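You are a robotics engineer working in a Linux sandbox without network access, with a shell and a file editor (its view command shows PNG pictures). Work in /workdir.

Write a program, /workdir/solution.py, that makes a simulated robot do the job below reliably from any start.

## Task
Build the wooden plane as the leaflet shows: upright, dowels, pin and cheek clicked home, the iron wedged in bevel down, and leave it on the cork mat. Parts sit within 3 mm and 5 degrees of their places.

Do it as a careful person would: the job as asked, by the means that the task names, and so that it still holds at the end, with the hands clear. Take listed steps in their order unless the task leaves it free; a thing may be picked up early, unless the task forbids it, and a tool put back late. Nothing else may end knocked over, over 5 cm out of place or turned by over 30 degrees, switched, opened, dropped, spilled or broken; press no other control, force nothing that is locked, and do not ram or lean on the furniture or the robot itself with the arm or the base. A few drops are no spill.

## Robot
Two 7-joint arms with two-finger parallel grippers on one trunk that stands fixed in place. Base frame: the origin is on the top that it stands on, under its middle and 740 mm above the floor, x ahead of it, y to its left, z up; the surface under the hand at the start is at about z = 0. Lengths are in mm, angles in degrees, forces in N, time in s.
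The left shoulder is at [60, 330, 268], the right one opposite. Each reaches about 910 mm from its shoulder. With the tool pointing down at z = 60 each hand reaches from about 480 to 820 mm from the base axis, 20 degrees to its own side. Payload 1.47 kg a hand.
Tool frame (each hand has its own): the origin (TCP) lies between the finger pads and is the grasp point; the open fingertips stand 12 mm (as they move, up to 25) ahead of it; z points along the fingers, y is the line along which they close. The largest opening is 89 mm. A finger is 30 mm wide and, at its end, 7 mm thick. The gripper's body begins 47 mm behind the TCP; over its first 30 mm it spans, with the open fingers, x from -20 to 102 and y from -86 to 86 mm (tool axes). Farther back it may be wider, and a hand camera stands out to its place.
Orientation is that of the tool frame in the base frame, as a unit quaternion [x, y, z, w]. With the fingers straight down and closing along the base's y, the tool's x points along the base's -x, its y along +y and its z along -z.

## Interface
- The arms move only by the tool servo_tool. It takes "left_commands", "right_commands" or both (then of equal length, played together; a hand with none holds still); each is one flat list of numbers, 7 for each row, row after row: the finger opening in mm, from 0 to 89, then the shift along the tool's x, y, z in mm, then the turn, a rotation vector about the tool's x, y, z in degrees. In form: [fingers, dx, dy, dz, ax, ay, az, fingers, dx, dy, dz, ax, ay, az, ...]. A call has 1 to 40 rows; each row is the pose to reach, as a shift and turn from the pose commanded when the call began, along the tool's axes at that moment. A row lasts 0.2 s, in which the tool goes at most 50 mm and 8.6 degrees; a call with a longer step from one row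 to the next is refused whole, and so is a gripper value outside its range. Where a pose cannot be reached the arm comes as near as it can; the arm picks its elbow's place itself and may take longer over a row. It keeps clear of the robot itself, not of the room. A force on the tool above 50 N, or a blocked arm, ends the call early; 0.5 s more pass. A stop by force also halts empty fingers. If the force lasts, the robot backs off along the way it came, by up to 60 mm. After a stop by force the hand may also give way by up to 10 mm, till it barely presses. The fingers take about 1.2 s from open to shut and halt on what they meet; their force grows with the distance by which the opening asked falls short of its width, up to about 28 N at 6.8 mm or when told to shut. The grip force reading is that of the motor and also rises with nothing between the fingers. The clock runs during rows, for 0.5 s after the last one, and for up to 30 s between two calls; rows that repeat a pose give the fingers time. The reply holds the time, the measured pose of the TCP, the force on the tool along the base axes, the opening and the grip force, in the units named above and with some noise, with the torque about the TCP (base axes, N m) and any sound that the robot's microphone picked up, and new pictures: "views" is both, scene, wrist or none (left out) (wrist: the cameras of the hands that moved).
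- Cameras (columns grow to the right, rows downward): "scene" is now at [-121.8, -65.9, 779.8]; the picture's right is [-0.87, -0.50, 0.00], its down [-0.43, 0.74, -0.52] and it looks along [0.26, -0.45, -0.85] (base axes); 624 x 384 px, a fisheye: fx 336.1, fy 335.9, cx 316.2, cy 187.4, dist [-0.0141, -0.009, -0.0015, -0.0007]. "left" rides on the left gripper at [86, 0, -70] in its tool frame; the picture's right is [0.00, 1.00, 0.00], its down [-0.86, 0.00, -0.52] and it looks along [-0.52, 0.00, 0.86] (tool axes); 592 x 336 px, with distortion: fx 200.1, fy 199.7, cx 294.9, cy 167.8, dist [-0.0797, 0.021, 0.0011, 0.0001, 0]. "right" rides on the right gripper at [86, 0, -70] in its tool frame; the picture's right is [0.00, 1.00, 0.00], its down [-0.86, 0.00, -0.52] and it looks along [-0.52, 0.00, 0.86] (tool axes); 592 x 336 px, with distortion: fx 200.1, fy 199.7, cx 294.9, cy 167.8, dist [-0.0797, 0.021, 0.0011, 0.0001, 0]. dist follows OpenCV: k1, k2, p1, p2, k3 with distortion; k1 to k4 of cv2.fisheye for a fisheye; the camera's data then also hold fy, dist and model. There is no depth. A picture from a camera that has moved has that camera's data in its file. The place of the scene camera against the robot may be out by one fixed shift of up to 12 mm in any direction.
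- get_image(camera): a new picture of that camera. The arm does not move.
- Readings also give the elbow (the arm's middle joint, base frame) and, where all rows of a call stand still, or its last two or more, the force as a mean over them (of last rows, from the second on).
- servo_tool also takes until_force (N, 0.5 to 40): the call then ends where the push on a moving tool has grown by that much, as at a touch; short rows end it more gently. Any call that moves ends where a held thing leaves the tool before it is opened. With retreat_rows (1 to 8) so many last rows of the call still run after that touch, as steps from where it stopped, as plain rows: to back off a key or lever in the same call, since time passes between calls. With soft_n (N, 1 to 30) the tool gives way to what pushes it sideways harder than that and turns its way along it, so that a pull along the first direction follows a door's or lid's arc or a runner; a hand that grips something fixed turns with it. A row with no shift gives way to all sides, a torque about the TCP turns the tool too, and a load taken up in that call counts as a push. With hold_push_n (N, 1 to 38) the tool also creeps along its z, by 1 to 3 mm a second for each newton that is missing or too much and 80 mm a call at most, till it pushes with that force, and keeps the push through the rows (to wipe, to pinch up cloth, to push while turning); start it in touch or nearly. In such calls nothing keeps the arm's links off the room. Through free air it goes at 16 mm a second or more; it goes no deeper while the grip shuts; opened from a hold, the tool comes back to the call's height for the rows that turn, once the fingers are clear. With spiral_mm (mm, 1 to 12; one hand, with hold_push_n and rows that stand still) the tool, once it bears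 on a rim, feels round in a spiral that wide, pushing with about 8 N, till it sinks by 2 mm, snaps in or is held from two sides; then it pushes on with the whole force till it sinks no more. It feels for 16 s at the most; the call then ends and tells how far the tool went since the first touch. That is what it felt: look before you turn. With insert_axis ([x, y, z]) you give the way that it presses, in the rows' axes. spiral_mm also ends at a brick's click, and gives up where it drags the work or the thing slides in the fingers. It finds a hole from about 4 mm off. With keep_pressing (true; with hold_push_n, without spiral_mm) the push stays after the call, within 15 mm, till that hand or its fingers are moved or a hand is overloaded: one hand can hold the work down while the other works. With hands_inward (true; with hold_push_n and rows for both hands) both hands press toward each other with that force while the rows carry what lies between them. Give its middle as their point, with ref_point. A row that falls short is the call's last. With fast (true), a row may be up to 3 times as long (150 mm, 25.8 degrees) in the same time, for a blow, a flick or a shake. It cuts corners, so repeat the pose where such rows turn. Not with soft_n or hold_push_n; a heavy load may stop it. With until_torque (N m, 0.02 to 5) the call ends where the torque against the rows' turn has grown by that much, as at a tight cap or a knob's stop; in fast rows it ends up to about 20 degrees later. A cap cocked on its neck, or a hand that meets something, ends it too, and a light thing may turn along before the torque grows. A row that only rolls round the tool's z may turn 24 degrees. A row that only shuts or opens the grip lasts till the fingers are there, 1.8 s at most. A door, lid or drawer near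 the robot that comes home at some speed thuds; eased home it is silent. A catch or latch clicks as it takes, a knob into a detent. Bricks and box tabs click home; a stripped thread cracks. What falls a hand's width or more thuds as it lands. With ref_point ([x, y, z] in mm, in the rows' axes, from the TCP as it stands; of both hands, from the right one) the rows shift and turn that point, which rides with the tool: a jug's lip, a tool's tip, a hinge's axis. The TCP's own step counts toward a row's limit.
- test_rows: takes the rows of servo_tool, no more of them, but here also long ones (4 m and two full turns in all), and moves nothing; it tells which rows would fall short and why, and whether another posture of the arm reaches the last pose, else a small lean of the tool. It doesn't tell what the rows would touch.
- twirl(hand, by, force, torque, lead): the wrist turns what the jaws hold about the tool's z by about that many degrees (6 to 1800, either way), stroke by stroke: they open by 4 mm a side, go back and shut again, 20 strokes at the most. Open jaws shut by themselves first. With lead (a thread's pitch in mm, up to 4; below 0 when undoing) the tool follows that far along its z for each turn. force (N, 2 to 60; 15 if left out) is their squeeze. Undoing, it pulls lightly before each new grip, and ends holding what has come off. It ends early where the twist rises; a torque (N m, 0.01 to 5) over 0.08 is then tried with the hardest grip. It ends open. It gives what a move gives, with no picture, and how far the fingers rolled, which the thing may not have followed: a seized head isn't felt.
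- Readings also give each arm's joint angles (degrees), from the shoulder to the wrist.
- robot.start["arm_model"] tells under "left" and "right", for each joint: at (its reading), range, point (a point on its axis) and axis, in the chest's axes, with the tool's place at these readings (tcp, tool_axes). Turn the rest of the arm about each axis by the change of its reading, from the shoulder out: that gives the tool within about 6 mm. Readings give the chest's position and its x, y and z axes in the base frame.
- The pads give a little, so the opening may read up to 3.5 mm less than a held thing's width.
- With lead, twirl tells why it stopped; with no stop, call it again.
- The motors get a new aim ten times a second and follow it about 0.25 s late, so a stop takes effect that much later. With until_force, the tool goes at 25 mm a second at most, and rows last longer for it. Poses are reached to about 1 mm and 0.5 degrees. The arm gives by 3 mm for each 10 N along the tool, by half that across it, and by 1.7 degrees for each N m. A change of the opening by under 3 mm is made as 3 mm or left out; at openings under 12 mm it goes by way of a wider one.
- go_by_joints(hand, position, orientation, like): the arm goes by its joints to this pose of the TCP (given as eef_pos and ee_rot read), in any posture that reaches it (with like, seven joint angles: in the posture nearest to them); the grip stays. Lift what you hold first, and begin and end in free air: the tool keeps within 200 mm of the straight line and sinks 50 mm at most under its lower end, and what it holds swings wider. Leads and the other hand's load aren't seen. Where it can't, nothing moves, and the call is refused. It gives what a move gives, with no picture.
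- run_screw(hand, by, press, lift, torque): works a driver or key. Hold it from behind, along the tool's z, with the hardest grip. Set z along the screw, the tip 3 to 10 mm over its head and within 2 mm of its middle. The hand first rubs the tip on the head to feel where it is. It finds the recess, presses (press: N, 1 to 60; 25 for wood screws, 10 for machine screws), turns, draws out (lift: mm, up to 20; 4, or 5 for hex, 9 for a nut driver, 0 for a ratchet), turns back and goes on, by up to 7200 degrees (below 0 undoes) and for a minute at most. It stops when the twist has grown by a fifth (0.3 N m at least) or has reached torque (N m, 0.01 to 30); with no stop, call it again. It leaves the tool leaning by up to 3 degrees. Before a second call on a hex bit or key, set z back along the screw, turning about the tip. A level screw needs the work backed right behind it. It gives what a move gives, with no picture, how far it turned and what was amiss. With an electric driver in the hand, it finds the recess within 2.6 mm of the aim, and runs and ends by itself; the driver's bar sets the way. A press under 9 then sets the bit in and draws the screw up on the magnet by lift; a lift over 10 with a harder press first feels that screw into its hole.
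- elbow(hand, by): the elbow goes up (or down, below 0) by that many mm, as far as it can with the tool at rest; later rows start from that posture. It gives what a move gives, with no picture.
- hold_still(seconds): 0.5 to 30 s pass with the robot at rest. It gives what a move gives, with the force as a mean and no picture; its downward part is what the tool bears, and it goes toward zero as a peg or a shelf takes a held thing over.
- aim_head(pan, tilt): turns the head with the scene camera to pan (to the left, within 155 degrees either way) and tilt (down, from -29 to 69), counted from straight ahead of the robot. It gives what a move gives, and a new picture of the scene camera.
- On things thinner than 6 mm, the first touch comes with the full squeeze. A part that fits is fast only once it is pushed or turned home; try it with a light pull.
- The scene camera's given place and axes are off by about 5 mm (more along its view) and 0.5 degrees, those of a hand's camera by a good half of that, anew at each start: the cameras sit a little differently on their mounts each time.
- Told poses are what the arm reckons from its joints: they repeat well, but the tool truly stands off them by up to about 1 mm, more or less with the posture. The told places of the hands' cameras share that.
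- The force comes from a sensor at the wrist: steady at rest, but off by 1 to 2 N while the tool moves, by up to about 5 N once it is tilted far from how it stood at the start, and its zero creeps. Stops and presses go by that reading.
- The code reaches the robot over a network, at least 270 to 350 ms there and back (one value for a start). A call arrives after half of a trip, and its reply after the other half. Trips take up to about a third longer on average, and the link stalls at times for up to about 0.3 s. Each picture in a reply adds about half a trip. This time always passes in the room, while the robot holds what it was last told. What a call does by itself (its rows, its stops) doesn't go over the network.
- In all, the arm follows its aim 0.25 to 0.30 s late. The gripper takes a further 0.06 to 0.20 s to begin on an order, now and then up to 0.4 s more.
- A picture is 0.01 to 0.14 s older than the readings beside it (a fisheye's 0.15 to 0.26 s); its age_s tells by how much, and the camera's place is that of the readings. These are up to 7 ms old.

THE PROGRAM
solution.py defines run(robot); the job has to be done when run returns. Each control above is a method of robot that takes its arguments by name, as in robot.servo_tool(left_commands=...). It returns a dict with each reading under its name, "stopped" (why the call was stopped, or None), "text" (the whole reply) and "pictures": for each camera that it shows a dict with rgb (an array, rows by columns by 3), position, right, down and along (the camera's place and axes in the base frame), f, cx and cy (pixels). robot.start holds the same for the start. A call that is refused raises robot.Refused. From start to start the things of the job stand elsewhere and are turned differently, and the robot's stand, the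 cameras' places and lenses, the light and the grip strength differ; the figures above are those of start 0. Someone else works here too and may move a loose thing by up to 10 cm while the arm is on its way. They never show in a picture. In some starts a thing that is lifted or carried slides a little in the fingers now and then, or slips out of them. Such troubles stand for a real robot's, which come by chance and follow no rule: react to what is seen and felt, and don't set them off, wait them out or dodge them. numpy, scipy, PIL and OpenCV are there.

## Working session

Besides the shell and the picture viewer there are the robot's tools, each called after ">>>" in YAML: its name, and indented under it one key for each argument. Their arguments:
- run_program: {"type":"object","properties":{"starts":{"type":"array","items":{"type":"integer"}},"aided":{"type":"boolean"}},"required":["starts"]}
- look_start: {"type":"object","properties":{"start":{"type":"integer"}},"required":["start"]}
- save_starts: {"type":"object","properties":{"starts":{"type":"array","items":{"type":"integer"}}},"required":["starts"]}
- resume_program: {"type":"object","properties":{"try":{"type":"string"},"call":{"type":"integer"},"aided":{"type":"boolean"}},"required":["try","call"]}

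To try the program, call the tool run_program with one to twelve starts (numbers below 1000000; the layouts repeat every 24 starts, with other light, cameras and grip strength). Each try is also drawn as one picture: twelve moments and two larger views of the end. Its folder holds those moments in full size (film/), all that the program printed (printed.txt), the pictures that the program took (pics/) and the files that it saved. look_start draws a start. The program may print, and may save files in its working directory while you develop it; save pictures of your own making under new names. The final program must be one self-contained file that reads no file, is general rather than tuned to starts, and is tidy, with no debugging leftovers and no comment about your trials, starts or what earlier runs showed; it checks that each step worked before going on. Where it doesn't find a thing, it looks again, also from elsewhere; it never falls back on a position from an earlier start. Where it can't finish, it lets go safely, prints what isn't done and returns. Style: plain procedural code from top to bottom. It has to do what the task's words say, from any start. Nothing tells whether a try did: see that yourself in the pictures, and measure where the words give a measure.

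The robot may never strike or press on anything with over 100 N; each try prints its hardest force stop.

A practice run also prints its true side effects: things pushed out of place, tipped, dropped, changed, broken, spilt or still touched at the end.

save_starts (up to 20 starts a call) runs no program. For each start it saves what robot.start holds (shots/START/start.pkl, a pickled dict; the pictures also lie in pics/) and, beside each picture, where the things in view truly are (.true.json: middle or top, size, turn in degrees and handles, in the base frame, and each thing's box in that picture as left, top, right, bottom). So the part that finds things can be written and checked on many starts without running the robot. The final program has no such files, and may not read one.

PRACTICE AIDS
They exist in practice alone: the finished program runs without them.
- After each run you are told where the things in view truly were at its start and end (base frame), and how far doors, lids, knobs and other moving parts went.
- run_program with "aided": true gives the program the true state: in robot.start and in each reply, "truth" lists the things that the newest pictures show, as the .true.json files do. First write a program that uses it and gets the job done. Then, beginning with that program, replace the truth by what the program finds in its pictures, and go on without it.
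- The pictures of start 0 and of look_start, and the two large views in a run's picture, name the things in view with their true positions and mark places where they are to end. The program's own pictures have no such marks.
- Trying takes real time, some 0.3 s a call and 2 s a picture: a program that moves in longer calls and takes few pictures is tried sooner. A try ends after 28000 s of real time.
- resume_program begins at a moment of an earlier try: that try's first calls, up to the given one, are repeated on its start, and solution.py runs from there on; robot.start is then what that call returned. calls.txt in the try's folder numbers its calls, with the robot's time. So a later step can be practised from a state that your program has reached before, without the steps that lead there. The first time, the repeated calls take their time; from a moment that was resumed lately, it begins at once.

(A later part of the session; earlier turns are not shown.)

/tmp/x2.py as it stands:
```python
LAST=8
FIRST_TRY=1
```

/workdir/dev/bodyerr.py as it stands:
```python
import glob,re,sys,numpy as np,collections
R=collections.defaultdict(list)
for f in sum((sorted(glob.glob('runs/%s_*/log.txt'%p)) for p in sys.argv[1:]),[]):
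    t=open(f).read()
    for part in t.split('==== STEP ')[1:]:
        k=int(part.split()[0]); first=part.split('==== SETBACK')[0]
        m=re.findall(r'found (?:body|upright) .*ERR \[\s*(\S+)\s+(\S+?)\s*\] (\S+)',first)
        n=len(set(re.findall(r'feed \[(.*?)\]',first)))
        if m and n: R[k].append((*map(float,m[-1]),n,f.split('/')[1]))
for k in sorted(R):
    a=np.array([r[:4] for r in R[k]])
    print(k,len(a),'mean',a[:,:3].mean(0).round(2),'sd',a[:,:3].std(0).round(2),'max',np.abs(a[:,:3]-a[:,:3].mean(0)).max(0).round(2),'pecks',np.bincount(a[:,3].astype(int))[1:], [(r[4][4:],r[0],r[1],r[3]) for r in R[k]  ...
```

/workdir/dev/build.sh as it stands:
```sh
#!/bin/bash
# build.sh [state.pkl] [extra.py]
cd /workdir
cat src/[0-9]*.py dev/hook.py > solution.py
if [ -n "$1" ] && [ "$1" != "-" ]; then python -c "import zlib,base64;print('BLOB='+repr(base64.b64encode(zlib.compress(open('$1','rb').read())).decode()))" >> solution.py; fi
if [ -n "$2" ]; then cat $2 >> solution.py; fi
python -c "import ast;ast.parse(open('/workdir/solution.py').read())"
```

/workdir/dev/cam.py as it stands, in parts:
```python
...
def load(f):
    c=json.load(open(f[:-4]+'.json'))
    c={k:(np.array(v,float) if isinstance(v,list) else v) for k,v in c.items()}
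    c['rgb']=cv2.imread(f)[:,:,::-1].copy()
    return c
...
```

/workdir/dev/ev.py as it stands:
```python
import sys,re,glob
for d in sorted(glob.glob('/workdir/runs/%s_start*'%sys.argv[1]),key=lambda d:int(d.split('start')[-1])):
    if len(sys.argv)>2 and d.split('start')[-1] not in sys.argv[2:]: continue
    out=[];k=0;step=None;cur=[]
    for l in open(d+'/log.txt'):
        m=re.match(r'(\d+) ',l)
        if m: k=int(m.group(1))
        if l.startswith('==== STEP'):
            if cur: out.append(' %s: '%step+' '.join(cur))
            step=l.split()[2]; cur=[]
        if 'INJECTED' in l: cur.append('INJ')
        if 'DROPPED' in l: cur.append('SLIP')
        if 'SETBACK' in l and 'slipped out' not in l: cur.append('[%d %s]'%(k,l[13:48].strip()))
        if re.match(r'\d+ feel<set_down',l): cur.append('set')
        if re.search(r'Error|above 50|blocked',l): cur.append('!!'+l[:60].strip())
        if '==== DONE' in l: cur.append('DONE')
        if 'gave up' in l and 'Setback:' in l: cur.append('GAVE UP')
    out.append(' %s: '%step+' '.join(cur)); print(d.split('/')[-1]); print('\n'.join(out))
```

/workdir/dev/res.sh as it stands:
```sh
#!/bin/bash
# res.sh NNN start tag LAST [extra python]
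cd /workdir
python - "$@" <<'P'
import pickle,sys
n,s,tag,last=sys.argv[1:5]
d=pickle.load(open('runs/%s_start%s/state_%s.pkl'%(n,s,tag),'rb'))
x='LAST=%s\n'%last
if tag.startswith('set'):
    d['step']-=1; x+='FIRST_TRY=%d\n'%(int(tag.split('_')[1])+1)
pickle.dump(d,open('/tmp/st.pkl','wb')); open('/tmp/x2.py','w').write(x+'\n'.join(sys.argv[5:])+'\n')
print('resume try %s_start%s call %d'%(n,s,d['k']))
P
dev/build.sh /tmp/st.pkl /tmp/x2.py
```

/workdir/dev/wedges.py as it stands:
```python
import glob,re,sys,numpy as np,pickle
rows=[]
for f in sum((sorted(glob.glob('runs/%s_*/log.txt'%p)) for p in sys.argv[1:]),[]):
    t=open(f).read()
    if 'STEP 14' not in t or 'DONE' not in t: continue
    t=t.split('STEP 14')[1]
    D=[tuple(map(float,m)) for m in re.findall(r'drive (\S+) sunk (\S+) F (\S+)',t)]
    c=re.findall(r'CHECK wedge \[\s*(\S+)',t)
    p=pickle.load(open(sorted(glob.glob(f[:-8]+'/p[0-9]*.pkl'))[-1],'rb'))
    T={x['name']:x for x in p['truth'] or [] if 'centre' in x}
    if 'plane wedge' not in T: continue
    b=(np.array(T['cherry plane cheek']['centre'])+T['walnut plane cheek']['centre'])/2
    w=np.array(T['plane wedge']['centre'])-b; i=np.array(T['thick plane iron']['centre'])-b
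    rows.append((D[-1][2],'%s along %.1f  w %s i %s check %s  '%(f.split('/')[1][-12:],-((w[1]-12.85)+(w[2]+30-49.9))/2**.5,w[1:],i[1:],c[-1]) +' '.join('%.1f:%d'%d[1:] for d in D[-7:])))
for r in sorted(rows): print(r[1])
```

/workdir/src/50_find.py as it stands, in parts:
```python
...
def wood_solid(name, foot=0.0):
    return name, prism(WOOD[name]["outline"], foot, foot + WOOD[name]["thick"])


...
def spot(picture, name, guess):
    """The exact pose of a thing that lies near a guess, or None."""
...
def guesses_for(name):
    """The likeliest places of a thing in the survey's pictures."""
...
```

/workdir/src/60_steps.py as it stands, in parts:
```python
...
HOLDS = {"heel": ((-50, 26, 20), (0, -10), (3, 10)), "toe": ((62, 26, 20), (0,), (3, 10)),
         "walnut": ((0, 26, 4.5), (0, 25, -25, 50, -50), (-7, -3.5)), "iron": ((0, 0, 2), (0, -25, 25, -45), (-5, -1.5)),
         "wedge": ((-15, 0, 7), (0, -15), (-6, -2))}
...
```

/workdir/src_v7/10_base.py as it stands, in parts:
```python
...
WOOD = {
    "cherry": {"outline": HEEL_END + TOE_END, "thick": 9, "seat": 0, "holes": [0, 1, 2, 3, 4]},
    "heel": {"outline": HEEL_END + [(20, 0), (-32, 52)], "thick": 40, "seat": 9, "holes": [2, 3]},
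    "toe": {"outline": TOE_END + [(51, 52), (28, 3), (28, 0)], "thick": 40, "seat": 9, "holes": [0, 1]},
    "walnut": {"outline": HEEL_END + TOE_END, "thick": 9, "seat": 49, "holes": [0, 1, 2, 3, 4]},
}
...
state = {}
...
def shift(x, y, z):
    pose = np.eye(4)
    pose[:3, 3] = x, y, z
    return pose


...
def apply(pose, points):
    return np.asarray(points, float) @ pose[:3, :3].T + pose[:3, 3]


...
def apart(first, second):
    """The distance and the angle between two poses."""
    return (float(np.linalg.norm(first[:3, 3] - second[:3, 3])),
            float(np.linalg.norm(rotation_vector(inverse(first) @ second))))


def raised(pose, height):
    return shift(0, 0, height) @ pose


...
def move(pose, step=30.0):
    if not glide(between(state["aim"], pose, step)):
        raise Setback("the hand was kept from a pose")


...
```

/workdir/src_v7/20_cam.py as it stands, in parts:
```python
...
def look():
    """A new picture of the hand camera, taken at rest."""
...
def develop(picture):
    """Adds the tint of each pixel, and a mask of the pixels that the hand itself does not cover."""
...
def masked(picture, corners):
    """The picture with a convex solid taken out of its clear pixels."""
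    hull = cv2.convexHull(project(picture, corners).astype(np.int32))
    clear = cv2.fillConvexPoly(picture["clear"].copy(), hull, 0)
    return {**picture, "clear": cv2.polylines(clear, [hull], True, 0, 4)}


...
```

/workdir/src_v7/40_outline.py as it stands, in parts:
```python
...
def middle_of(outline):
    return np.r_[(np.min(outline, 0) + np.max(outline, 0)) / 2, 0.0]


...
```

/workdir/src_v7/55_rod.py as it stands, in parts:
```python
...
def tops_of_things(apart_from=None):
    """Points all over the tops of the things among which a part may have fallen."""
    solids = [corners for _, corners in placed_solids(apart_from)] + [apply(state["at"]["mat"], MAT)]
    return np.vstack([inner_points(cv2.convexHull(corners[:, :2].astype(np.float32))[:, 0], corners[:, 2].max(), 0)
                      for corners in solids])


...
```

```bash
cd /workdir; python dev/ev.py 058 2>&1 | cut -c1-260; python dev/bodyerr.py 058
```

```text
058_start168
 4: SLIP set
 14: DONE
058_start169
 14: DONE
058_start170
 14: DONE
058_start171
 9: SLIP SLIP
 14: DONE
058_start172
 14: DONE
058_start173
 14: DONE
058_start174
 14: DONE
058_start175
 14: DONE
058_start176
 3: SLIP SLIP set
 14: DONE
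058_start177
 7: [187 the fingers did not close on the pa]
 14: DONE
058_start178
 9: [258 the fingers met something on their]
 14: DONE
058_start179
 14: DONE
2 12 mean [-0.01  0.1   0.12] sd [0.65 0.76 0.34] max [1.36 1.8  0.62] pecks [8 0 3 0 1] []
3 11 mean [-0.07  0.17  0.05] sd [0.57 0.89 0.36] max [1.21 1.97 0.65] pecks [10  0  0  1] []
4 11 mean [0.03 0.16 0.05] sd [0.66 0.78 0.47] max [1.23 1.61 1.05] pecks [10  0  0  0  1] []
5 12 mean [0.2  0.18 0.06] sd [0.94 0.72 0.54] max [1.75 1.63 0.94] pecks [8 0 0 1 2 0 1] []
6 12 mean [-0.19  0.23  0.08] sd [0.33 0.68 0.4 ] max [0.63 1.52 0.82] pecks [10  1  0  0  0  0  1] []
7 11 mean [ 0.2   0.57 -0.05] sd [0.62 0.67 0.48] max [1.46 1.42 1.05] pecks [10  0  0  0  1] []
8 12 mean [ 0.03 -0.15 -0.05] sd [0.56 0.73 0.27] max [1.   1.4  0.65] pecks [12] []
9 10 mean [ 0.15 -0.24 -0.1 ] sd [0.59 0.53 0.48] max [0.85 0.81 0.8 ] pecks [10] []
13 12 mean [-0.09 -0.13  0.29] sd [0.64 0.59 0.48] max [0.98 1.17 1.29] pecks [9 1 2] []
14 12 mean [-0.01 -1.07  0.22] sd [0.67 0.64 0.42] max [1.01 1.42 0.82] pecks [11  0  1] []
```

>>> run_program:
  starts: [180,181,182,183,184,185,186,187,188,189,190,191]
  aided: true

```text
start 180: the program ran to its end; ended at 892 s after 439 calls; force stops 0; side effects: none; picture: runs/059_start180/film.png
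truly, at the start (base frame, mm): cork mat top [165.0, -330.0, 4.0], turned -90.0 degrees; cherry plane cheek middle [200.0, -341.0, 9.0], turned -84.0 degrees; heel block middle [159.0, -123.0, 20.0], turned -84.0 degrees; toe block middle [1.0, -148.0, 20.0], turned -110.0 degrees; thick plane iron middle [225.0, -541.0, 18.0], turned -73.0 degrees; plane wedge middle [159.0, -562.0, 21.0], turned -73.0 degrees; plane dowel middle [241.0, -38.0, 36.0], turned -93.0 degrees; plane dowel middle [239.0, -72.0, 36.0], turned -93.0 degrees; plane dowel middle [236.0, -140.0, 36.0], turned -93.0 degrees; plane dowel middle [234.0, -174.0, 36.0], turned -93.0 degrees; brass cross pin middle [237.0, -106.0, 36.0], turned -93.0 degrees; walnut plane cheek middle [21.0, -584.0, 5.0], turned -76.0 degrees; wooden plane leaflet middle [461.0, -220.0, 133.0], turned -77.0 degrees; ribbed rest middle [192.0, -551.0, 8.0], turned -73.0 degrees; dowel block middle [237.0, -106.0, 12.0], turned -93.0 degrees; raised panel middle [225.0, 108.0, 9.0], turned -90.0 degrees
truly, at the end (base frame, mm): cork mat top [165.0, -330.0, 4.0], turned -90.0 degrees; cherry plane cheek middle [276.0, -336.0, 30.0], turned -91.0 degrees; heel block middle [252.0, -298.0, 30.0], turned -91.0 degrees; toe block middle [251.0, -397.0, 30.0], turned -91.0 degrees; thick plane iron middle [252.0, -316.0, 47.0], turned -91.0 degrees; plane wedge middle [252.0, -323.0, 50.0], turned -91.0 degrees; brass cross pin middle [250.0, -343.0, 39.0], turned -91.0 degrees; walnut plane cheek middle [227.0, -336.0, 30.0], turned -91.0 degrees; wooden plane leaflet middle [461.0, -220.0, 133.0], turned -77.0 degrees; dowel block middle [237.0, -106.0, 12.0], turned -93.0 degrees; ribbed rest middle [192.0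, -551.0, 8.0], turned -73.0 degrees; panelled door leaflet middle [479.0, 420.0, 133.0], turned -90.0 degrees; raised panel middle [225.0, 200.0, 9.0], turned -90.0 degrees; raised panel middle [225.0, 108.0, 9.0], turned -90.0 degrees

start 181: the program ran to its end; ended at 731 s after 373 calls; force stops 0; side effects: none; picture: runs/059_start181/film.png
truly, at the start (base frame, mm): cork mat top [165.0, -330.0, 4.0], turned -90.0 degrees; cherry plane cheek middle [201.0, -338.0, 9.0], turned -90.0 degrees; heel block middle [191.0, -128.0, 20.0], turned -91.0 degrees; toe block middle [88.0, -105.0, 20.0], turned -75.0 degrees; thick plane iron middle [277.0, -573.0, 18.0], turned -111.0 degrees; plane wedge middle [212.0, -548.0, 21.0], turned -111.0 degrees; plane dowel middle [263.0, -23.0, 36.0], turned -84.0 degrees; plane dowel middle [266.0, -57.0, 36.0], turned -84.0 degrees; plane dowel middle [273.0, -125.0, 36.0], turned -84.0 degrees; plane dowel middle [276.0, -158.0, 36.0], turned -84.0 degrees; brass cross pin middle [270.0, -91.0, 36.0], turned -84.0 degrees; walnut plane cheek middle [4.0, -565.0, 5.0], turned -102.0 degrees; wooden plane leaflet middle [475.0, -253.0, 133.0], turned -90.0 degrees; ribbed rest middle [245.0, -561.0, 8.0], turned -111.0 degrees; dowel block middle [270.0, -91.0, 12.0], turned -84.0 degrees; raised panel middle [225.0, 108.0, 9.0], turned -90.0 degrees
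truly, at the end (base frame, mm): cork mat top [165.0, -330.0, 4.0], turned -90.0 degrees; cherry plane cheek middle [278.0, -335.0, 30.0], turned -91.0 degrees; heel block middle [254.0, -297.0, 30.0], turned -91.0 degrees; toe block middle [253.0, -396.0, 30.0], turned -91.0 degrees; thick plane iron middle [255.0, -315.0, 47.0], turned -91.0 degrees; plane wedge middle [254.0, -322.0, 50.0], turned -91.0 degrees; plane dowel middle [253.0, -263.0, 28.0], turned -91.0 degrees; plane dowel middle [252.0, -309.0, 20.0], turned -91.0 degrees; plane dowel middle [251.0, -389.0, 18.0], turned -91.0 degrees; plane dowel middle [251.0, -411.0, 34.0], turned -91.0 degrees; brass cross pin middle [252.0, -342.0, 39.0], turned -91.0 degrees; walnut plane cheek middle [229.0, -335.0, 30.0], turned -91.0 degrees; wooden plane leaflet middle [475.0, -253.0, 133.0], turned -90.0 degrees; dowel block middle [268.0, -91.0, 12.0], turned -84.0 degrees; ribbed rest middle [245.0, -561.0, 8.0], turned -111.0 degrees; panelled door leaflet middle [479.0, 420.0, 133.0], turned -90.0 degrees

start 182: the program ran to its end; ended at 1288 s after 479 calls; force stops 0; side effects: none; picture: runs/059_start182/film.png
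truly, at the start (base frame, mm): cork mat top [165.0, -330.0, 4.0], turned -90.0 degrees; cherry plane cheek middle [187.0, -329.0, 9.0], turned -98.0 degrees; heel block middle [166.0, -74.0, 20.0], turned -69.0 degrees; toe block middle [31.0, -143.0, 20.0], turned -113.0 degrees; thick plane iron middle [219.0, -569.0, 18.0], turned -86.0 degrees; plane wedge middle [149.0, -574.0, 21.0], turned -86.0 degrees; plane dowel middle [253.0, -39.0, 36.0], turned -73.0 degrees; plane dowel middle [263.0, -71.0, 36.0], turned -73.0 degrees; plane dowel middle [283.0, -136.0, 36.0], turned -73.0 degrees; plane dowel middle [293.0, -169.0, 36.0], turned -73.0 degrees; brass cross pin middle [273.0, -104.0, 36.0], turned -73.0 degrees; walnut plane cheek middle [38.0, -569.0, 5.0], turned -100.0 degrees; wooden plane leaflet middle [448.0, -228.0, 133.0], turned -88.0 degrees; dowel block middle [273.0, -104.0, 12.0], turned -73.0 degrees; ribbed rest middle [184.0, -571.0, 8.0], turned -86.0 degrees; raised panel middle [225.0, 108.0, 9.0], turned -90.0 degrees
truly, at the end (base frame, mm): cork mat top [165.0, -330.0, 4.0], turned -90.0 degrees; cherry plane cheek middle [261.0, -327.0, 9.0], turned -90.0 degrees; heel block middle [167.0, -73.0, 20.0], turned -69.0 degrees; toe block middle [31.0, -143.0, 20.0], turned -113.0 degrees; thick plane iron middle [219.0, -569.0, 18.0], turned -86.0 degrees; plane wedge middle [149.0, -574.0, 21.0], turned -86.0 degrees; walnut plane cheek middle [38.0, -569.0, 5.0], turned -100.0 degrees; dowel block middle [271.0, -104.0, 12.0], turned -73.0 degrees; turned door knob middle [65.0, 86.0, 32.0], turned -90.0 degrees; door peg middle [84.0, 126.0, 24.0], turned -90.0 degrees; door peg middle [46.0, 126.0, 24.0], turned -90.0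 degrees; peg block middle [65.0, 145.0, 13.0], turned -90.0 degrees; raised panel middle [225.0, 108.0, 9.0], turned -90.0 degrees; door peg middle [84.0, 164.0, 24.0], turned -90.0 degrees; door peg middle [46.0, 164.0, 24.0], turned -90.0 degrees; wooden plane leaflet middle [448.0, -228.0, 133.0], turned -88.0 degrees

start 183: the program ran to its end; ended at 781 s after 389 calls; force stops 0; side effects: none; picture: runs/059_start183/film.png
truly, at the start (base frame, mm): cork mat top [165.0, -330.0, 4.0], turned -90.0 degrees; cherry plane cheek middle [216.0, -337.0, 9.0], turned -91.0 degrees; heel block middle [156.0, -82.0, 20.0], turned -100.0 degrees; toe block middle [48.0, -126.0, 20.0], turned -64.0 degrees; thick plane iron middle [233.0, -602.0, 18.0], turned -119.0 degrees; plane wedge middle [171.0, -568.0, 21.0], turned -119.0 degrees; plane dowel middle [255.0, -1.0, 36.0], turned -90.0 degrees; plane dowel middle [255.0, -35.0, 36.0], turned -90.0 degrees; plane dowel middle [255.0, -103.0, 36.0], turned -90.0 degrees; plane dowel middle [255.0, -137.0, 36.0], turned -90.0 degrees; brass cross pin middle [255.0, -69.0, 36.0], turned -90.0 degrees; walnut plane cheek middle [-9.0, -564.0, 5.0], turned -86.0 degrees; wooden plane leaflet middle [468.0, -262.0, 133.0], turned -87.0 degrees; dowel block middle [255.0, -69.0, 12.0], turned -90.0 degrees; ribbed rest middle [202.0, -585.0, 8.0], turned -119.0 degrees; raised panel middle [225.0, 108.0, 9.0], turned -90.0 degrees
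truly, at the end (base frame, mm): cork mat top [165.0, -330.0, 4.0], turned -90.0 degrees; cherry plane cheek middle [279.0, -336.0, 30.0], turned -90.0 degrees; heel block middle [254.0, -298.0, 30.0], turned -90.0 degrees; toe block middle [254.0, -397.0, 30.0], turned -90.0 degrees; thick plane iron middle [255.0, -315.0, 47.0], turned -90.0 degrees; plane wedge middle [255.0, -323.0, 50.0], turned -90.0 degrees; brass cross pin middle [253.0, -342.0, 39.0], turned -90.0 degrees; walnut plane cheek middle [230.0, -335.0, 30.0], turned -90.0 degrees; wooden plane leaflet middle [468.0, -262.0, 133.0], turned -87.0 degrees; dowel block middle [255.0, -69.0, 12.0], turned -90.0 degrees; ribbed rest middle [201.0, -585.0, 8.0], turned -119.0 degrees; panelled door leaflet middle [479.0, 420.0, 133.0], turned -90.0 degrees; raised panel middle [225.0, 200.0, 9.0], turned -90.0 degrees; raised panel middle [225.0, 108.0, 9.0], turned -90.0 degrees

start 184: the program ran to its end; ended at 832 s after 404 calls; force stops 0; side effects: none; picture: runs/059_start184/film.png
truly, at the start (base frame, mm): cork mat top [165.0, -330.0, 4.0], turned -90.0 degrees; cherry plane cheek middle [213.0, -336.0, 9.0], turned -95.0 degrees; heel block middle [172.0, -92.0, 20.0], turned -78.0 degrees; toe block middle [39.0, -109.0, 20.0], turned -115.0 degrees; plane wedge middle [163.0, -598.0, 21.0], turned -70.0 degrees; walnut plane cheek middle [8.0, -561.0, 5.0], turned -79.0 degrees; wooden plane leaflet middle [444.0, -347.0, 133.0], turned -85.0 degrees; dowel block middle [265.0, -83.0, 12.0], turned -87.0 degrees; ribbed rest middle [196.0, -587.0, 8.0], turned -70.0 degrees; raised panel middle [225.0, 108.0, 9.0], turned -90.0 degrees; raised panel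 middle [225.0, 200.0, 9.0], turned -90.0 degrees
truly, at the end (base frame, mm): cork mat top [165.0, -330.0, 4.0], turned -90.0 degrees; cherry plane cheek middle [278.0, -334.0, 30.0], turned -91.0 degrees; heel block middle [254.0, -295.0, 30.0], turned -91.0 degrees; toe block middle [252.0, -394.0, 30.0], turned -91.0 degrees; thick plane iron middle [253.0, -313.0, 47.0], turned -91.0 degrees; plane wedge middle [253.0, -320.0, 50.0], turned -91.0 degrees; brass cross pin middle [252.0, -340.0, 39.0], turned -91.0 degrees; walnut plane cheek middle [229.0, -333.0, 30.0], turned -91.0 degrees; wooden plane leaflet middle [444.0, -347.0, 133.0], turned -85.0 degrees; dowel block middle [271.0, -83.0, 12.0], turned -85.0 degrees; ribbed rest middle [196.0, -587.0, 8.0], turned -70.0 degrees; panelled door leaflet middle [479.0, 420.0, 133.0], turned -90.0 degrees; raised panel middle [225.0, 200.0, 9.0], turned -90.0 degrees; raised panel middle [225.0, 108.0, 9.0], turned -90.0 degrees

start 185: the program ran to its end; ended at 696 s after 356 calls; force stops 0; side effects: none; picture: runs/059_start185/film.png
truly, at the start (base frame, mm): cork mat top [165.0, -330.0, 4.0], turned -90.0 degrees; cherry plane cheek middle [176.0, -333.0, 9.0], turned -91.0 degrees; heel block middle [151.0, -97.0, 20.0], turned -85.0 degrees; toe block middle [50.0, -145.0, 20.0], turned -71.0 degrees; thick plane iron middle [254.0, -583.0, 18.0], turned -86.0 degrees; plane wedge middle [184.0, -587.0, 21.0], turned -86.0 degrees; plane dowel middle [283.0, -106.0, 36.0], turned -94.0 degrees; plane dowel middle [281.0, -140.0, 36.0], turned -94.0 degrees; brass cross pin middle [286.0, -73.0, 36.0], turned -94.0 degrees; walnut plane cheek middle [95.0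, -604.0, 5.0], turned -90.0 degrees; dowel block middle [286.0, -73.0, 12.0], turned -94.0 degrees; raised panel middle [225.0, 108.0, 9.0], turned -90.0 degrees; ribbed rest middle [219.0, -585.0, 8.0], turned -86.0 degrees; raised panel middle [225.0, 200.0, 9.0], turned -90.0 degrees; wooden plane leaflet middle [465.0, -400.0, 133.0], turned -105.0 degrees
truly, at the end (base frame, mm): cork mat top [165.0, -330.0, 4.0], turned -90.0 degrees; cherry plane cheek middle [277.0, -336.0, 30.0], turned -91.0 degrees; heel block middle [253.0, -298.0, 30.0], turned -91.0 degrees; toe block middle [251.0, -397.0, 30.0], turned -91.0 degrees; thick plane iron middle [253.0, -316.0, 47.0], turned -91.0 degrees; plane wedge middle [252.0, -323.0, 50.0], turned -91.0 degrees; brass cross pin middle [251.0, -343.0, 39.0], turned -91.0 degrees; walnut plane cheek middle [228.0, -336.0, 30.0], turned -91.0 degrees; wooden plane leaflet middle [465.0, -400.0, 133.0], turned -105.0 degrees; dowel block middle [285.0, -73.0, 12.0], turned -94.0 degrees; ribbed rest middle [219.0, -585.0, 8.0], turned -86.0 degrees; panelled door leaflet middle [479.0, 420.0, 133.0], turned -90.0 degrees; raised panel middle [225.0, 200.0, 9.0], turned -90.0 degrees; raised panel middle [225.0, 108.0, 9.0], turned -90.0 degrees

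start 186: the program ran to its end; ended at 739 s after 362 calls; force stops 0; side effects: none; picture: runs/059_start186/film.png
truly, at the start (base frame, mm): cork mat top [165.0, -330.0, 4.0], turned -90.0 degrees; cherry plane cheek middle [217.0, -320.0, 9.0], turned -86.0 degrees; heel block middle [145.0, -77.0, 20.0], turned -97.0 degrees; toe block middle [4.0, -153.0, 20.0], turned -106.0 degrees; thick plane iron middle [266.0, -576.0, 18.0], turned -67.0 degrees; plane wedge middle [202.0, -604.0, 21.0], turned -67.0 degrees; plane dowel middle [238.0, -40.0, 36.0], turned -83.0 degrees; plane dowel middle [242.0, -74.0, 36.0], turned -83.0 degrees; plane dowel middle [250.0, -141.0, 36.0], turned -83.0 degrees; plane dowel middle [255.0, -175.0, 36.0], turned -83.0 degrees; brass cross pin middle [246.0, -107.0, 36.0], turned -83.0 degrees; walnut plane cheek middle [64.0, -616.0, 5.0], turned -72.0 degrees; wooden plane leaflet middle [476.0, -197.0, 133.0], turned -87.0 degrees; dowel block middle [246.0, -107.0, 12.0], turned -83.0 degrees; ribbed rest middle [234.0, -590.0, 8.0], turned -67.0 degrees; raised panel middle [225.0, 108.0, 9.0], turned -90.0 degrees
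truly, at the end (base frame, mm): cork mat top [165.0, -330.0, 4.0], turned -90.0 degrees; cherry plane cheek middle [278.0, -334.0, 31.0], turned -91.0 degrees; heel block middle [254.0, -295.0, 30.0], turned -91.0 degrees; toe block middle [252.0, -394.0, 30.0], turned -91.0 degrees; thick plane iron middle [254.0, -313.0, 47.0], turned -91.0 degrees; plane wedge middle [255.0, -322.0, 48.0], turned -91.0 degrees; plane dowel middle [253.0, -261.0, 28.0], turned -91.0 degrees; plane dowel middle [252.0, -307.0, 20.0], turned -91.0 degrees; plane dowel middle [251.0, -387.0, 19.0], turned -91.0 degrees; plane dowel middle [251.0, -409.0, 35.0], turned 89.0 degrees; brass cross pin middle [252.0, -340.0, 39.0], turned -91.0 degrees; walnut plane cheek middle [229.0, -333.0, 31.0], turned -91.0 degrees; wooden plane leaflet middle [476.0, -197.0, 133.0], turned -87.0 degrees; dowel block middle [247.0, -108.0, 12.0], turned -83.0 degrees; ribbed rest middle [234.0, -590.0, 8.0], turned -67.0 degrees; panelled door leaflet middle [479.0, 420.0, 133.0], turned -90.0 degrees

start 187: the program ran to its end; ended at 676 s after 354 calls; force stops 0; side effects: none; picture: runs/059_start187/film.png
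truly, at the start (base frame, mm): cork mat top [165.0, -330.0, 4.0], turned -90.0 degrees; cherry plane cheek middle [204.0, -331.0, 9.0], turned -103.0 degrees; heel block middle [175.0, -110.0, 20.0], turned -68.0 degrees; toe block middle [57.0, -132.0, 20.0], turned -83.0 degrees; thick plane iron middle [267.0, -596.0, 18.0], turned -93.0 degrees; plane wedge middle [197.0, -593.0, 21.0], turned -93.0 degrees; plane dowel middle [271.0, -68.0, 36.0], turned -88.0 degrees; plane dowel middle [273.0, -136.0, 36.0], turned -88.0 degrees; plane dowel middle [274.0, -170.0, 36.0], turned -88.0 degrees; brass cross pin middle [272.0, -102.0, 36.0], turned -88.0 degrees; walnut plane cheek middle [90.0, -577.0, 5.0], turned -83.0 degrees; dowel block middle [272.0, -102.0, 12.0], turned -88.0 degrees; wooden plane leaflet middle [456.0, -329.0, 133.0], turned -101.0 degrees; ribbed rest middle [232.0, -595.0, 8.0], turned -93.0 degrees; raised panel middle [225.0, 108.0, 9.0], turned -90.0 degrees
truly, at the end (base frame, mm): cork mat top [165.0, -330.0, 4.0], turned -90.0 degrees; cherry plane cheek middle [278.0, -334.0, 30.0], turned -90.0 degrees; heel block middle [253.0, -296.0, 30.0], turned -90.0 degrees; toe block middle [253.0, -395.0, 30.0], turned -90.0 degrees; thick plane iron middle [254.0, -314.0, 47.0], turned -90.0 degrees; plane wedge middle [253.0, -322.0, 49.0], turned -90.0 degrees; brass cross pin middle [252.0, -341.0, 39.0], turned -90.0 degrees; walnut plane cheek middle [229.0, -334.0, 30.0], turned -90.0 degrees; wooden plane leaflet middle [456.0, -329.0, 133.0], turned -101.0 degrees; dowel block middle [272.0, -102.0, 12.0], turned -88.0 degrees; ribbed rest middle [232.0, -595.0, 8.0], turned -93.0 degrees; panelled door leaflet middle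 [479.0, 420.0, 133.0], turned -90.0 degrees; raised panel middle [225.0, 200.0, 9.0], turned -90.0 degrees; raised panel middle [225.0, 108.0, 9.0], turned -90.0 degrees

start 188: the program ran to its end; ended at 809 s after 402 calls; force stops 0; side effects: none; picture: runs/059_start188/film.png
truly, at the start (base frame, mm): cork mat top [165.0, -330.0, 4.0], turned -90.0 degrees; cherry plane cheek middle [223.0, -337.0, 9.0], turned -90.0 degrees; heel block middle [142.0, -88.0, 20.0], turned -80.0 degrees; toe block middle [46.0, -113.0, 20.0], turned -73.0 degrees; thick plane iron middle [240.0, -545.0, 18.0], turned -69.0 degrees; plane wedge middle [175.0, -570.0, 21.0], turned -69.0 degrees; plane dowel middle [218.0, 8.0, 36.0], turned -81.0 degrees; plane dowel middle [223.0, -26.0, 36.0], turned -81.0 degrees; plane dowel middle [234.0, -93.0, 36.0], turned -81.0 degrees; plane dowel middle [239.0, -126.0, 36.0], turned -81.0 degrees; brass cross pin middle [228.0, -59.0, 36.0], turned -81.0 degrees; walnut plane cheek middle [6.0, -558.0, 5.0], turned -103.0 degrees; ribbed rest middle [208.0, -557.0, 8.0], turned -69.0 degrees; dowel block middle [228.0, -59.0, 12.0], turned -81.0 degrees; raised panel middle [225.0, 108.0, 9.0], turned -90.0 degrees; wooden plane leaflet middle [467.0, -374.0, 133.0], turned -106.0 degrees
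truly, at the end (base frame, mm): cork mat top [165.0, -330.0, 4.0], turned -90.0 degrees; cherry plane cheek middle [279.0, -334.0, 30.0], turned -90.0 degrees; heel block middle [255.0, -296.0, 30.0], turned -90.0 degrees; toe block middle [254.0, -395.0, 30.0], turned -90.0 degrees; thick plane iron middle [255.0, -314.0, 47.0], turned -90.0 degrees; plane wedge middle [255.0, -320.0, 50.0], turned -90.0 degrees; brass cross pin middle [253.0, -340.0, 39.0], turned -90.0 degrees; walnut plane cheek middle [230.0, -333.0, 31.0], turned -90.0 degrees; wooden plane leaflet middle [467.0, -374.0, 133.0], turned -106.0 degrees; ribbed rest middle [206.0, -558.0, 8.0], turned -69.0 degrees; dowel block middle [228.0, -59.0, 12.0], turned -81.0 degrees; panelled door leaflet middle [479.0, 420.0, 133.0], turned -90.0 degrees; raised panel middle [225.0, 200.0, 9.0], turned -90.0 degrees; raised panel middle [225.0, 108.0, 9.0], turned -90.0 degrees

start 189: the program ran to its end; ended at 725 s after 362 calls; force stops 0; side effects: none; picture: runs/059_start189/film.png
truly, at the start (base frame, mm): cork mat top [165.0, -330.0, 4.0], turned -90.0 degrees; cherry plane cheek middle [178.0, -329.0, 9.0], turned -92.0 degrees; heel block middle [197.0, -131.0, 20.0], turned -91.0 degrees; toe block middle [70.0, -97.0, 20.0], turned -102.0 degrees; thick plane iron middle [254.0, -536.0, 18.0], turned -66.0 degrees; plane wedge middle [190.0, -565.0, 21.0], turned -66.0 degrees; plane dowel middle [265.0, -35.0, 36.0], turned -86.0 degrees; plane dowel middle [267.0, -69.0, 36.0], turned -86.0 degrees; plane dowel middle [272.0, -137.0, 36.0], turned -86.0 degrees; plane dowel middle [274.0, -171.0, 36.0], turned -86.0 degrees; brass cross pin middle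 [270.0, -103.0, 36.0], turned -86.0 degrees; walnut plane cheek middle [10.0, -573.0, 5.0], turned -98.0 degrees; wooden plane leaflet middle [433.0, -317.0, 133.0], turned -91.0 degrees; dowel block middle [270.0, -103.0, 12.0], turned -86.0 degrees; ribbed rest middle [222.0, -551.0, 8.0], turned -66.0 degrees; raised panel middle [225.0, 108.0, 9.0], turned -90.0 degrees
truly, at the end (base frame, mm): cork mat top [165.0, -330.0, 4.0], turned -90.0 degrees; cherry plane cheek middle [276.0, -336.0, 30.0], turned -90.0 degrees; heel block middle [252.0, -298.0, 30.0], turned -90.0 degrees; toe block middle [252.0, -397.0, 30.0], turned -90.0 degrees; thick plane iron middle [252.0, -316.0, 47.0], turned -90.0 degrees; plane wedge middle [252.0, -322.0, 50.0], turned -90.0 degrees; brass cross pin middle [250.0, -343.0, 39.0], turned -90.0 degrees; walnut plane cheek middle [227.0, -336.0, 30.0], turned -90.0 degrees; wooden plane leaflet middle [433.0, -317.0, 133.0], turned -91.0 degrees; dowel block middle [268.0, -104.0, 12.0], turned -86.0 degrees; ribbed rest middle [222.0, -551.0, 8.0], turned -66.0 degrees; panelled door leaflet middle [479.0, 420.0, 133.0], turned -90.0 degrees; raised panel middle [225.0, 200.0, 9.0], turned -90.0 degrees; raised panel middle [225.0, 108.0, 9.0], turned -90.0 degrees

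start 190: the program ran to its end; ended at 982 s after 464 calls; force stops 0; side effects: none; picture: runs/059_start190/film.png
truly, at the start (base frame, mm): cork mat top [165.0, -330.0, 4.0], turned -90.0 degrees; cherry plane cheek middle [187.0, -323.0, 9.0], turned -98.0 degrees; heel block middle [150.0, -118.0, 20.0], turned -75.0 degrees; toe block middle [20.0, -103.0, 20.0], turned -91.0 degrees; thick plane iron middle [231.0, -547.0, 18.0], turned -92.0 degrees; plane wedge middle [161.0, -545.0, 21.0], turned -92.0 degrees; plane dowel middle [258.0, -44.0, 36.0], turned -90.0 degrees; plane dowel middle [258.0, -78.0, 36.0], turned -90.0 degrees; plane dowel middle [259.0, -146.0, 36.0], turned -90.0 degrees; plane dowel middle [259.0, -180.0, 36.0], turned -90.0 degrees; brass cross pin middle [258.0, -112.0, 36.0], turned -90.0 degrees; walnut plane cheek middle [41.0, -612.0, 5.0], turned -85.0 degrees; wooden plane leaflet middle [451.0, -292.0, 133.0], turned -96.0 degrees; dowel block middle [258.0, -112.0, 12.0], turned -90.0 degrees; ribbed rest middle [196.0, -546.0, 8.0], turned -92.0 degrees; raised panel middle [225.0, 108.0, 9.0], turned -90.0 degrees
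truly, at the end (base frame, mm): cork mat top [165.0, -330.0, 4.0], turned -90.0 degrees; cherry plane cheek middle [277.0, -337.0, 30.0], turned -90.0 degrees; heel block middle [252.0, -299.0, 30.0], turned -90.0 degrees; toe block middle [253.0, -398.0, 30.0], turned -90.0 degrees; thick plane iron middle [252.0, -317.0, 47.0], turned -90.0 degrees; plane wedge middle [253.0, -323.0, 51.0], turned -90.0 degrees; brass cross pin middle [251.0, -344.0, 39.0], turned -90.0 degrees; walnut plane cheek middle [228.0, -337.0, 30.0], turned -90.0 degrees; wooden plane leaflet middle [451.0, -292.0, 133.0], turned -96.0 degrees; dowel block middle [258.0, -112.0, 12.0], turned -90.0 degrees; ribbed rest middle [197.0, -546.0, 8.0], turned -92.0 degrees; panelled door leaflet middle [479.0, 420.0, 133.0], turned -90.0 degrees; raised panel middle [225.0, 200.0, 9.0], turned -90.0 degrees; raised panel middle [225.0, 108.0, 9.0], turned -90.0 degrees

start 191: the program ran to its end; ended at 758 s after 371 calls; force stops 0; side effects: none; picture: runs/059_start191/film.png
truly, at the start (base frame, mm): cork mat top [165.0, -330.0, 4.0], turned -90.0 degrees; cherry plane cheek middle [206.0, -334.0, 9.0], turned -70.0 degrees; heel block middle [174.0, -80.0, 20.0], turned -57.0 degrees; toe block middle [5.0, -154.0, 20.0], turned -85.0 degrees; thick plane iron middle [278.0, -521.0, 18.0], turned -78.0 degrees; plane wedge middle [209.0, -536.0, 21.0], turned -78.0 degrees; plane dowel middle [266.0, -28.0, 36.0], turned -90.0 degrees; plane dowel middle [266.0, -62.0, 36.0], turned -90.0 degrees; plane dowel middle [265.0, -130.0, 36.0], turned -90.0 degrees; plane dowel middle [265.0, -164.0, 36.0], turned -90.0 degrees; brass cross pin middle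 [265.0, -96.0, 36.0], turned -90.0 degrees; walnut plane cheek middle [88.0, -603.0, 5.0], turned -82.0 degrees; wooden plane leaflet middle [418.0, -220.0, 133.0], turned -87.0 degrees; dowel block middle [265.0, -96.0, 12.0], turned -90.0 degrees; raised panel middle [225.0, 108.0, 9.0], turned -90.0 degrees; ribbed rest middle [243.0, -529.0, 8.0], turned -78.0 degrees
truly, at the end (base frame, mm): cork mat top [165.0, -330.0, 4.0], turned -90.0 degrees; cherry plane cheek middle [277.0, -332.0, 30.0], turned -90.0 degrees; heel block middle [252.0, -294.0, 30.0], turned -90.0 degrees; toe block middle [252.0, -393.0, 30.0], turned -90.0 degrees; thick plane iron middle [251.0, -312.0, 47.0], turned -90.0 degrees; plane wedge middle [252.0, -320.0, 49.0], turned -89.0 degrees; plane dowel middle [251.0, -260.0, 28.0], turned -90.0 degrees; plane dowel middle [251.0, -306.0, 20.0], turned 90.0 degrees; plane dowel middle [251.0, -386.0, 18.0], turned -90.0 degrees; plane dowel middle [251.0, -408.0, 34.0], turned 90.0 degrees; brass cross pin middle [251.0, -339.0, 39.0], turned -90.0 degrees; walnut plane cheek middle [228.0, -332.0, 30.0], turned -90.0 degrees; wooden plane leaflet middle [418.0, -220.0, 133.0], turned -87.0 degrees; ribbed rest middle [241.0, -529.0, 8.0], turned -78.0 degrees; dowel block middle [265.0, -96.0, 12.0], turned -91.0 degrees; panelled door leaflet middle [479.0, 420.0, 133.0], turned -90.0 degrees
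```

```bash
cd /workdir; python dev/ev.py 059 2>&1 | cut -c1-260; python dev/bodyerr.py 059 | grep start; python dev/wedges.py 058 059 | cut -c1-60 | sort -k3 -n | sed -n '1,3p;$p'
```

```text
059_start180
 1: [32 the fingers did not close on the pa]
 14: DONE
059_start181
 14: DONE
059_start182
 7: [185 the part has slid in the fingers] [224 the fingers did not close on the pa] [266 the fingers did not close on the pa] [307 the fingers did not close on the pa] [350 the fingers did not close on the pa] [392 the fingers did not close on the pa] [435 th
059_start183
 14: DONE
059_start184
 14: DONE
059_start185
 14: DONE
059_start186
 14: DONE
059_start187
 14: DONE
059_start188
 14: DONE
059_start189
 14: DONE
059_start190
 9: SLIP SLIP [298 the fingers did not close on the pa]
 14: DONE
059_start191
 14: DONE
5 12 mean [-0.16 -0.23 -0.12] sd [0.69 0.63 0.58] max [1.53 1.59 0.98] pecks [11  0  0  0  0  0  0  1] [('start188', -0.22, 0.09, 8)]
058_start170 along -1.6  w [14. 21.] i [20. 16.] check 2.69 
059_start190 along -1.6  w [14. 21.] i [20. 17.] check 2.64 
058_start174 along -1.2  w [13.5 21. ] i [19.5 17. ] check 2
059_start186 along 3.0  w [11.5 17. ] i [20.5 16. ] check 6.
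```

```bash
cd /workdir; sed -n '/STEP 7/,$p' runs/059_start182/log.txt | grep -E "STEP|SETBACK|DROPPED|tumbled|level|found|dump|DONE|feed |WATCH|CHECK|seat|set_fingers<grasp|feel<" | cut -c1-210 | head -40; python dev/wedges.py 059 | grep 186;  sed -n '/STEP 14/,$p' runs/059_start186/log.txt | grep -E "found|feed |WATCH|CHECK|drive " | cut -c1-330
```

```text
==== STEP 7 fit the heel block
   found heel [ 153.73 -119.04    0.  ] -69.36 ERR [-1.16 -0.78] -0.4
   found body [ 234.36 -327.37    4.  ] -89.74 ERR [-0.64 -0.25] 0.3
   found heel [ 153.74 -119.1     0.  ] -69.28 ERR [-1.21 -0.82] -0.3
179 feel<grasp<lower_wood {'until_force': 8} t357 [158.8, -58.5, 44.4] F [0.2, 0.5, -0.7] w 67.9 q 111 -8 -39 157 -18 37 -22  
180 set_fingers<grasp<lower_wood  t359 [158.8, -58.2, 44.0] F [-0.1, 0.1, -0.6] w 51.9 q 111 -7 -39 158 -18 37 -22  
   WATCH heel block [260.0, -288.0, 90.0] rel [  0.6 -17.  -34.1] yaw -90 tilt 3 z [68.0, 113.0]
185 feel<feed<lower_wood {'until_force': 5} t367 [260.0, -270.9, 116.2] F [0.2, 0.3, -0.3] w 51.9 q 67 -58 -44 169 -46 75 -29 TOUCH 
==== SETBACK the part has slid in the fingers
== dump set07_0 after call 186
190 feel<clear_hand {'until_force': 5} t377 [159.3, -58.7, 55.0] F [0.4, 0.0, -2.1] w 51.9 q 110 -10 -39 157 -20 40 -21 TOUCH 
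      tumbled heel [   2.49 -147.36   18.95] yaw 48 tilt 50 share 0.39 ERR [-139.77  -54.68] 117.9
      tumbled heel [  20.56 -135.54   27.51] yaw 0 tilt 118 share 0.37 ERR [-151.54  -61.73] 70.0
      tumbled heel [  29.44 -136.14   62.62] yaw 124 tilt 110 share 0.55 ERR [-127.68  -70.13] -166.2
      tumbled heel [162.55 -95.28  12.31] yaw 71 tilt 37 share 0.40 ERR [18.41 -3.45] 140.4
223 feel<grasp<pick_up {'until_force': 8} t484 [27.2, -132.9, 96.6] F [0.0, 0.6, -0.8] w 65.9 q 123 -52 -35 175 -28 57 -19  
224 set_fingers<grasp<pick_up  t486 [27.2, -132.8, 96.6] F [0.1, 0.4, -0.7] w 40.2 q 123 -52 -35 175 -28 57 -19  
==== SETBACK the fingers did not close on the part
== dump set07_1 after call 225
      tumbled heel [169.75 -61.73  38.02] yaw 81 tilt 97 share 0.41 ERR [24.27 15.57] 150.9
      tumbled heel [169.09 -62.47  36.55] yaw 80 tilt 95 share 0.42 ERR [24.09 14.99] 149.9
      tumbled heel [  25.54 -146.82   56.05] yaw 124 tilt 107 share 0.50 ERR [-152.25  -83.04] -166.9
      tumbled heel [  61.98 -155.23   53.44] yaw -14 tilt 100 share 0.59 ERR [-113.1   -93.68] 54.7
      tumbled heel [150.36 -55.72  30.8 ] yaw -68 tilt 90 share 0.57 ERR [11.89  5.25] 0.2
265 feel<grasp<pick_up {'until_force': 8} t622 [153.1, -63.2, 61.7] F [-0.1, 1.4, 0.1] w 53.8 q 60 -17 12 166 6 30 134  
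266 set_fingers<grasp<pick_up  t624 [152.8, -62.7, 64.8] F [-2.1, -0.7, 7.8] w 28.5 q 60 -17 12 166 7 31 135  
==== SETBACK the fingers did not close on the part
== dump set07_2 after call 267
      tumbled heel [  24.9  -158.01   17.56] yaw 59 tilt 140 share 0.40 ERR [-139.56  -81.31] 128.7
      tumbled heel [  27.38 -140.32   41.99] yaw -160 tilt 39 share 0.34 ERR [-152.28  -60.53] -91.0
      tumbled heel [  32.04 -150.43   63.11] yaw 127 tilt 102 share 0.48 ERR [-147.57  -89.51] -163.4
      tumbled heel [  80.82 -164.87   97.9 ] yaw 154 tilt 22 share 0.74 ERR [-96.16 -82.73] -136.5
      tumbled heel [  18.77 -147.38   13.51] yaw -63 tilt 98 share 0.38 ERR [-163.44  -68.16] 5.7
306 feel<grasp<pick_up {'until_force': 8} t751 [66.8, -156.7, 123.7] F [0.3, 0.9, -0.9] w 65.5 q 72 -65 42 174 21 70 107  
307 set_fingers<grasp<pick_up  t753 [66.8, -156.7, 123.7] F [0.2, 0.7, -1.0] w 39.8 q 72 -65 42 174 21 70 107  
==== SETBACK the fingers did not close on the part
== dump set07_3 after call 308
      tumbled heel [  29.98 -133.73   37.67] yaw 59 tilt 84 share 0.38 ERR [-111.25  -56.62] 128.7
      tumbled heel [  30.6  -133.33   39.82] yaw 58 tilt 83 share 0.38 ERR [-110.64  -56.72] 127.8
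      tumbled heel [  32.71 -152.22   64.54] yaw 121 tilt 101 share 0.46 ERR [-145.74  -91.96] -169.3
059_start186 along 3.0  w [11.5 17. ] i [20.5 16. ] check 6.93  -0.7:4 -0.1:5 0.6:5 1.4:9 1.8:9 2.5:13 2.8:13
==== STEP 14 drive in the wedge
   found upright [ 253.42 -331.35    4.  ] -91.17 ERR [ 0.91 -0.85] -0.2
   found wedge [ 201.92 -605.13   16.  ] -67.73 ERR [-0.08 -1.13] -0.7
   WATCH plane wedge [254.0, -273.0, 97.0] rel [ -0.5  -8.3 -38.9] yaw -91 tilt 51 z [56.0, 138.0]
   feed [ 0. -0.  0.] depth 4.6
   drive -2.7 sunk -2.8 F 3.1
   drive -1.5 sunk -1.9 F 4.6
   drive -0.2 sunk -0.7 F 4.6
   drive 1.0 sunk -0.1 F 5.1
   drive 2.3 sunk 0.6 F 5.4
   drive 3.5 sunk 1.4 F 9.0
   drive 4.8 sunk 1.8 F 9.8
   drive 6.0 sunk 2.5 F 13.0
   drive 7.3 sunk 2.8 F 13.9
   CHECK wedge [6.93 0.1  0.  ] 0.78
   WATCH 
```

```bash
cd /workdir; python - <<'E'
import glob
f=glob.glob('src/60_steps*')[0]
t=open(f).read()
def rep(a,b):
    global t
    assert t.count(a)==1,a
    t=t.replace(a,b)
rep('''np.interp(sunk, (1.5, 3.5), (26, 0)):''','''(26 if sunk < 1.5 else 10):''')
rep('''    site, middle, tops = state["sites"][name], shift(*HOLDS[name][0]), tops_of_things(name)
''','''    site, middle, tops = state["sites"][name], shift(*HOLDS[name][0]), tops_of_things(name)
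    pose = spot(look(), name, site)
    if pose is not None and max(apart(pose, site)) < 8:
        return grips
''')
rep('''    state["sites"].setdefault(name, source)
    move(raised(source @ grip, 80), 15)
''','''    state["sites"].setdefault(name, source)
    state["survey"] = [masked(picture, apply(source, wood_solid(name)[1])) for picture in state["survey"]]
    move(raised(source @ grip, 80), 15)
''')
open(f,'w').write(t)
E
cat > /tmp/v.py <<'E'
exec(open('/workdir/dev/off.py').read())
import builtins
def log(*a): pass
for d in sorted(glob.glob('runs/05[59]_*'))+sorted(glob.glob('runs/057_*')):
    try: s=pickle.load(open(d+'/state_07.pkl','rb'))
    except Exception: s=pickle.load(open(d+'/state_set07_0.pkl','rb'))
    state.update(s); state['survey']=[develop({**p,'rgb':p['rgb'].astype(np.float32)}) for p in s['survey']]
    T=[t for t in pickle.load(open(d+'/p008.pkl','rb'))['truth'] if t['name']=='toe block'] or [t for t in pickle.load(open(d+'/p009.pkl','rb'))['truth'] if t['name']=='toe block']
    m=middle_of(WOOD['toe']['outline'])
    a=[int(np.linalg.norm(apply(g,m)[:2]-T[0]['centre'][:2])) for g in guesses_for('toe')]
    state['survey']=[masked(p,apply(s['sites']['heel'],wood_solid('heel')[1])) for p in state['survey']]
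    b=[int(np.linalg.norm(apply(g,m)[:2]-T[0]['centre'][:2])) for g in guesses_for('toe')]
    print(d[-12:],a,b)
E
python /tmp/v.py; dev/res.sh 059 182 set07_0 8
```

```text
055_start144 [6, 101, 338] [7, 338]
055_start145 [8, 204, 494] [8, 279, 494]
055_start146 [8, 149, 464] [8, 242, 464]
055_start147 [9, 136, 456] [9, 306, 262]
055_start148 [6, 107] [6, 107]
055_start149 [6, 119, 321] [6, 321]
055_start150 [7, 160, 504] [7, 504, 345]
055_start151 [4, 117, 521] [4, 521, 369]
055_start152 [5, 106, 329] [5, 329]
055_start153 [7, 132, 434] [7, 270, 434]
055_start154 [7, 163, 340] [7, 340, 195]
055_start155 [1, 99, 412] [1, 412]
059_start180 [8, 161, 316] [8, 316, 120]
059_start181 [4, 101, 353] [4, 353, 476]
059_start182 [160, 8] [8]
059_start183 [5, 132, 478] [5, 206, 478]
059_start184 [6, 136] [6]
059_start185 [9, 125, 312] [9, 312, 256]
059_start186 [14, 179, 489] [14, 249, 489]
059_start187 [8, 121, 401] [8, 222, 401]
059_start188 [7, 108, 386] [7, 192, 386]
059_start189 [3, 132, 360] [3, 360]
059_start190 [7, 120, 489] [7, 247, 489]
059_start191 [10, 186, 445] [10, 258, 274]
057_start156 [165, 15, 445] [15, 232, 260]
057_start157 [5, 101, 375] [5, 375, 262]
057_start158 [9, 157, 306] [9, 306, 373]
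057_start159 [5, 136] [5, 206, 226]
057_start160 [8, 139] [8]
057_start161 [6, 123, 466] [6, 254, 233]
057_start162 [13, 177, 489] [13, 243, 249]
057_start163 [10, 165, 326] [10, 326, 286]
057_start164 [4, 157, 474] [4, 183, 474]
057_start165 [4, 133] [4]
057_start166 [7, 123, 412] [7, 412]
057_start167 [186, 12, 489] [12, 286, 257]
resume try 059_start182 call 186
```

>>> resume_program:
  try: "059_start182"
  call: 186
  aided: true

```text
start 182: the program ran to its end; ended at 528 s after 80 calls; force stops 0; side effects: none; picture: runs/060_start182/film.png
truly, at the start (base frame, mm): cork mat top [165.0, -330.0, 4.0], turned -90.0 degrees; cherry plane cheek middle [187.0, -329.0, 9.0], turned -98.0 degrees; heel block middle [166.0, -74.0, 20.0], turned -69.0 degrees; toe block middle [31.0, -143.0, 20.0], turned -113.0 degrees; thick plane iron middle [219.0, -569.0, 18.0], turned -86.0 degrees; plane wedge middle [149.0, -574.0, 21.0], turned -86.0 degrees; plane dowel middle [253.0, -39.0, 36.0], turned -73.0 degrees; plane dowel middle [263.0, -71.0, 36.0], turned -73.0 degrees; plane dowel middle [283.0, -136.0, 36.0], turned -73.0 degrees; plane dowel middle [293.0, -169.0, 36.0], turned -73.0 degrees; brass cross pin middle [273.0, -104.0, 36.0], turned -73.0 degrees; walnut plane cheek middle [38.0, -569.0, 5.0], turned -100.0 degrees; wooden plane leaflet middle [448.0, -228.0, 133.0], turned -88.0 degrees; dowel block middle [273.0, -104.0, 12.0], turned -73.0 degrees; ribbed rest middle [184.0, -571.0, 8.0], turned -86.0 degrees; raised panel middle [225.0, 108.0, 9.0], turned -90.0 degrees
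truly, at the end (base frame, mm): cork mat top [165.0, -330.0, 4.0], turned -90.0 degrees; cherry plane cheek middle [260.0, -326.0, 9.0], turned -90.0 degrees; heel block middle [260.0, -288.0, 33.0], turned -90.0 degrees; toe block middle [260.0, -388.0, 33.0], turned -90.0 degrees; thick plane iron middle [219.0, -569.0, 18.0], turned -86.0 degrees; plane wedge middle [149.0, -574.0, 21.0], turned -86.0 degrees; plane dowel middle [258.0, -254.0, 35.0], turned -89.0 degrees; plane dowel middle [250.0, -300.0, 35.0], turned -90.0 degrees; plane dowel middle [248.0, -380.0, 35.0], turned -89.0 degrees; plane dowel middle [264.0, -402.0, 35.0], turned -90.0 degrees; brass cross pin middle [269.0, -333.0, 35.0], turned -90.0 degrees; walnut plane cheek middle [38.0, -569.0, 5.0], turned -100.0 degrees; wooden plane leaflet middle [448.0, -228.0, 133.0], turned -88.0 degrees; dowel block middle [271.0, -104.0, 12.0], turned -73.0 degrees; ribbed rest middle [184.0, -571.0, 8.0], turned -86.0 degrees; panelled door leaflet middle [479.0, 420.0, 133.0], turned -90.0 degrees
```

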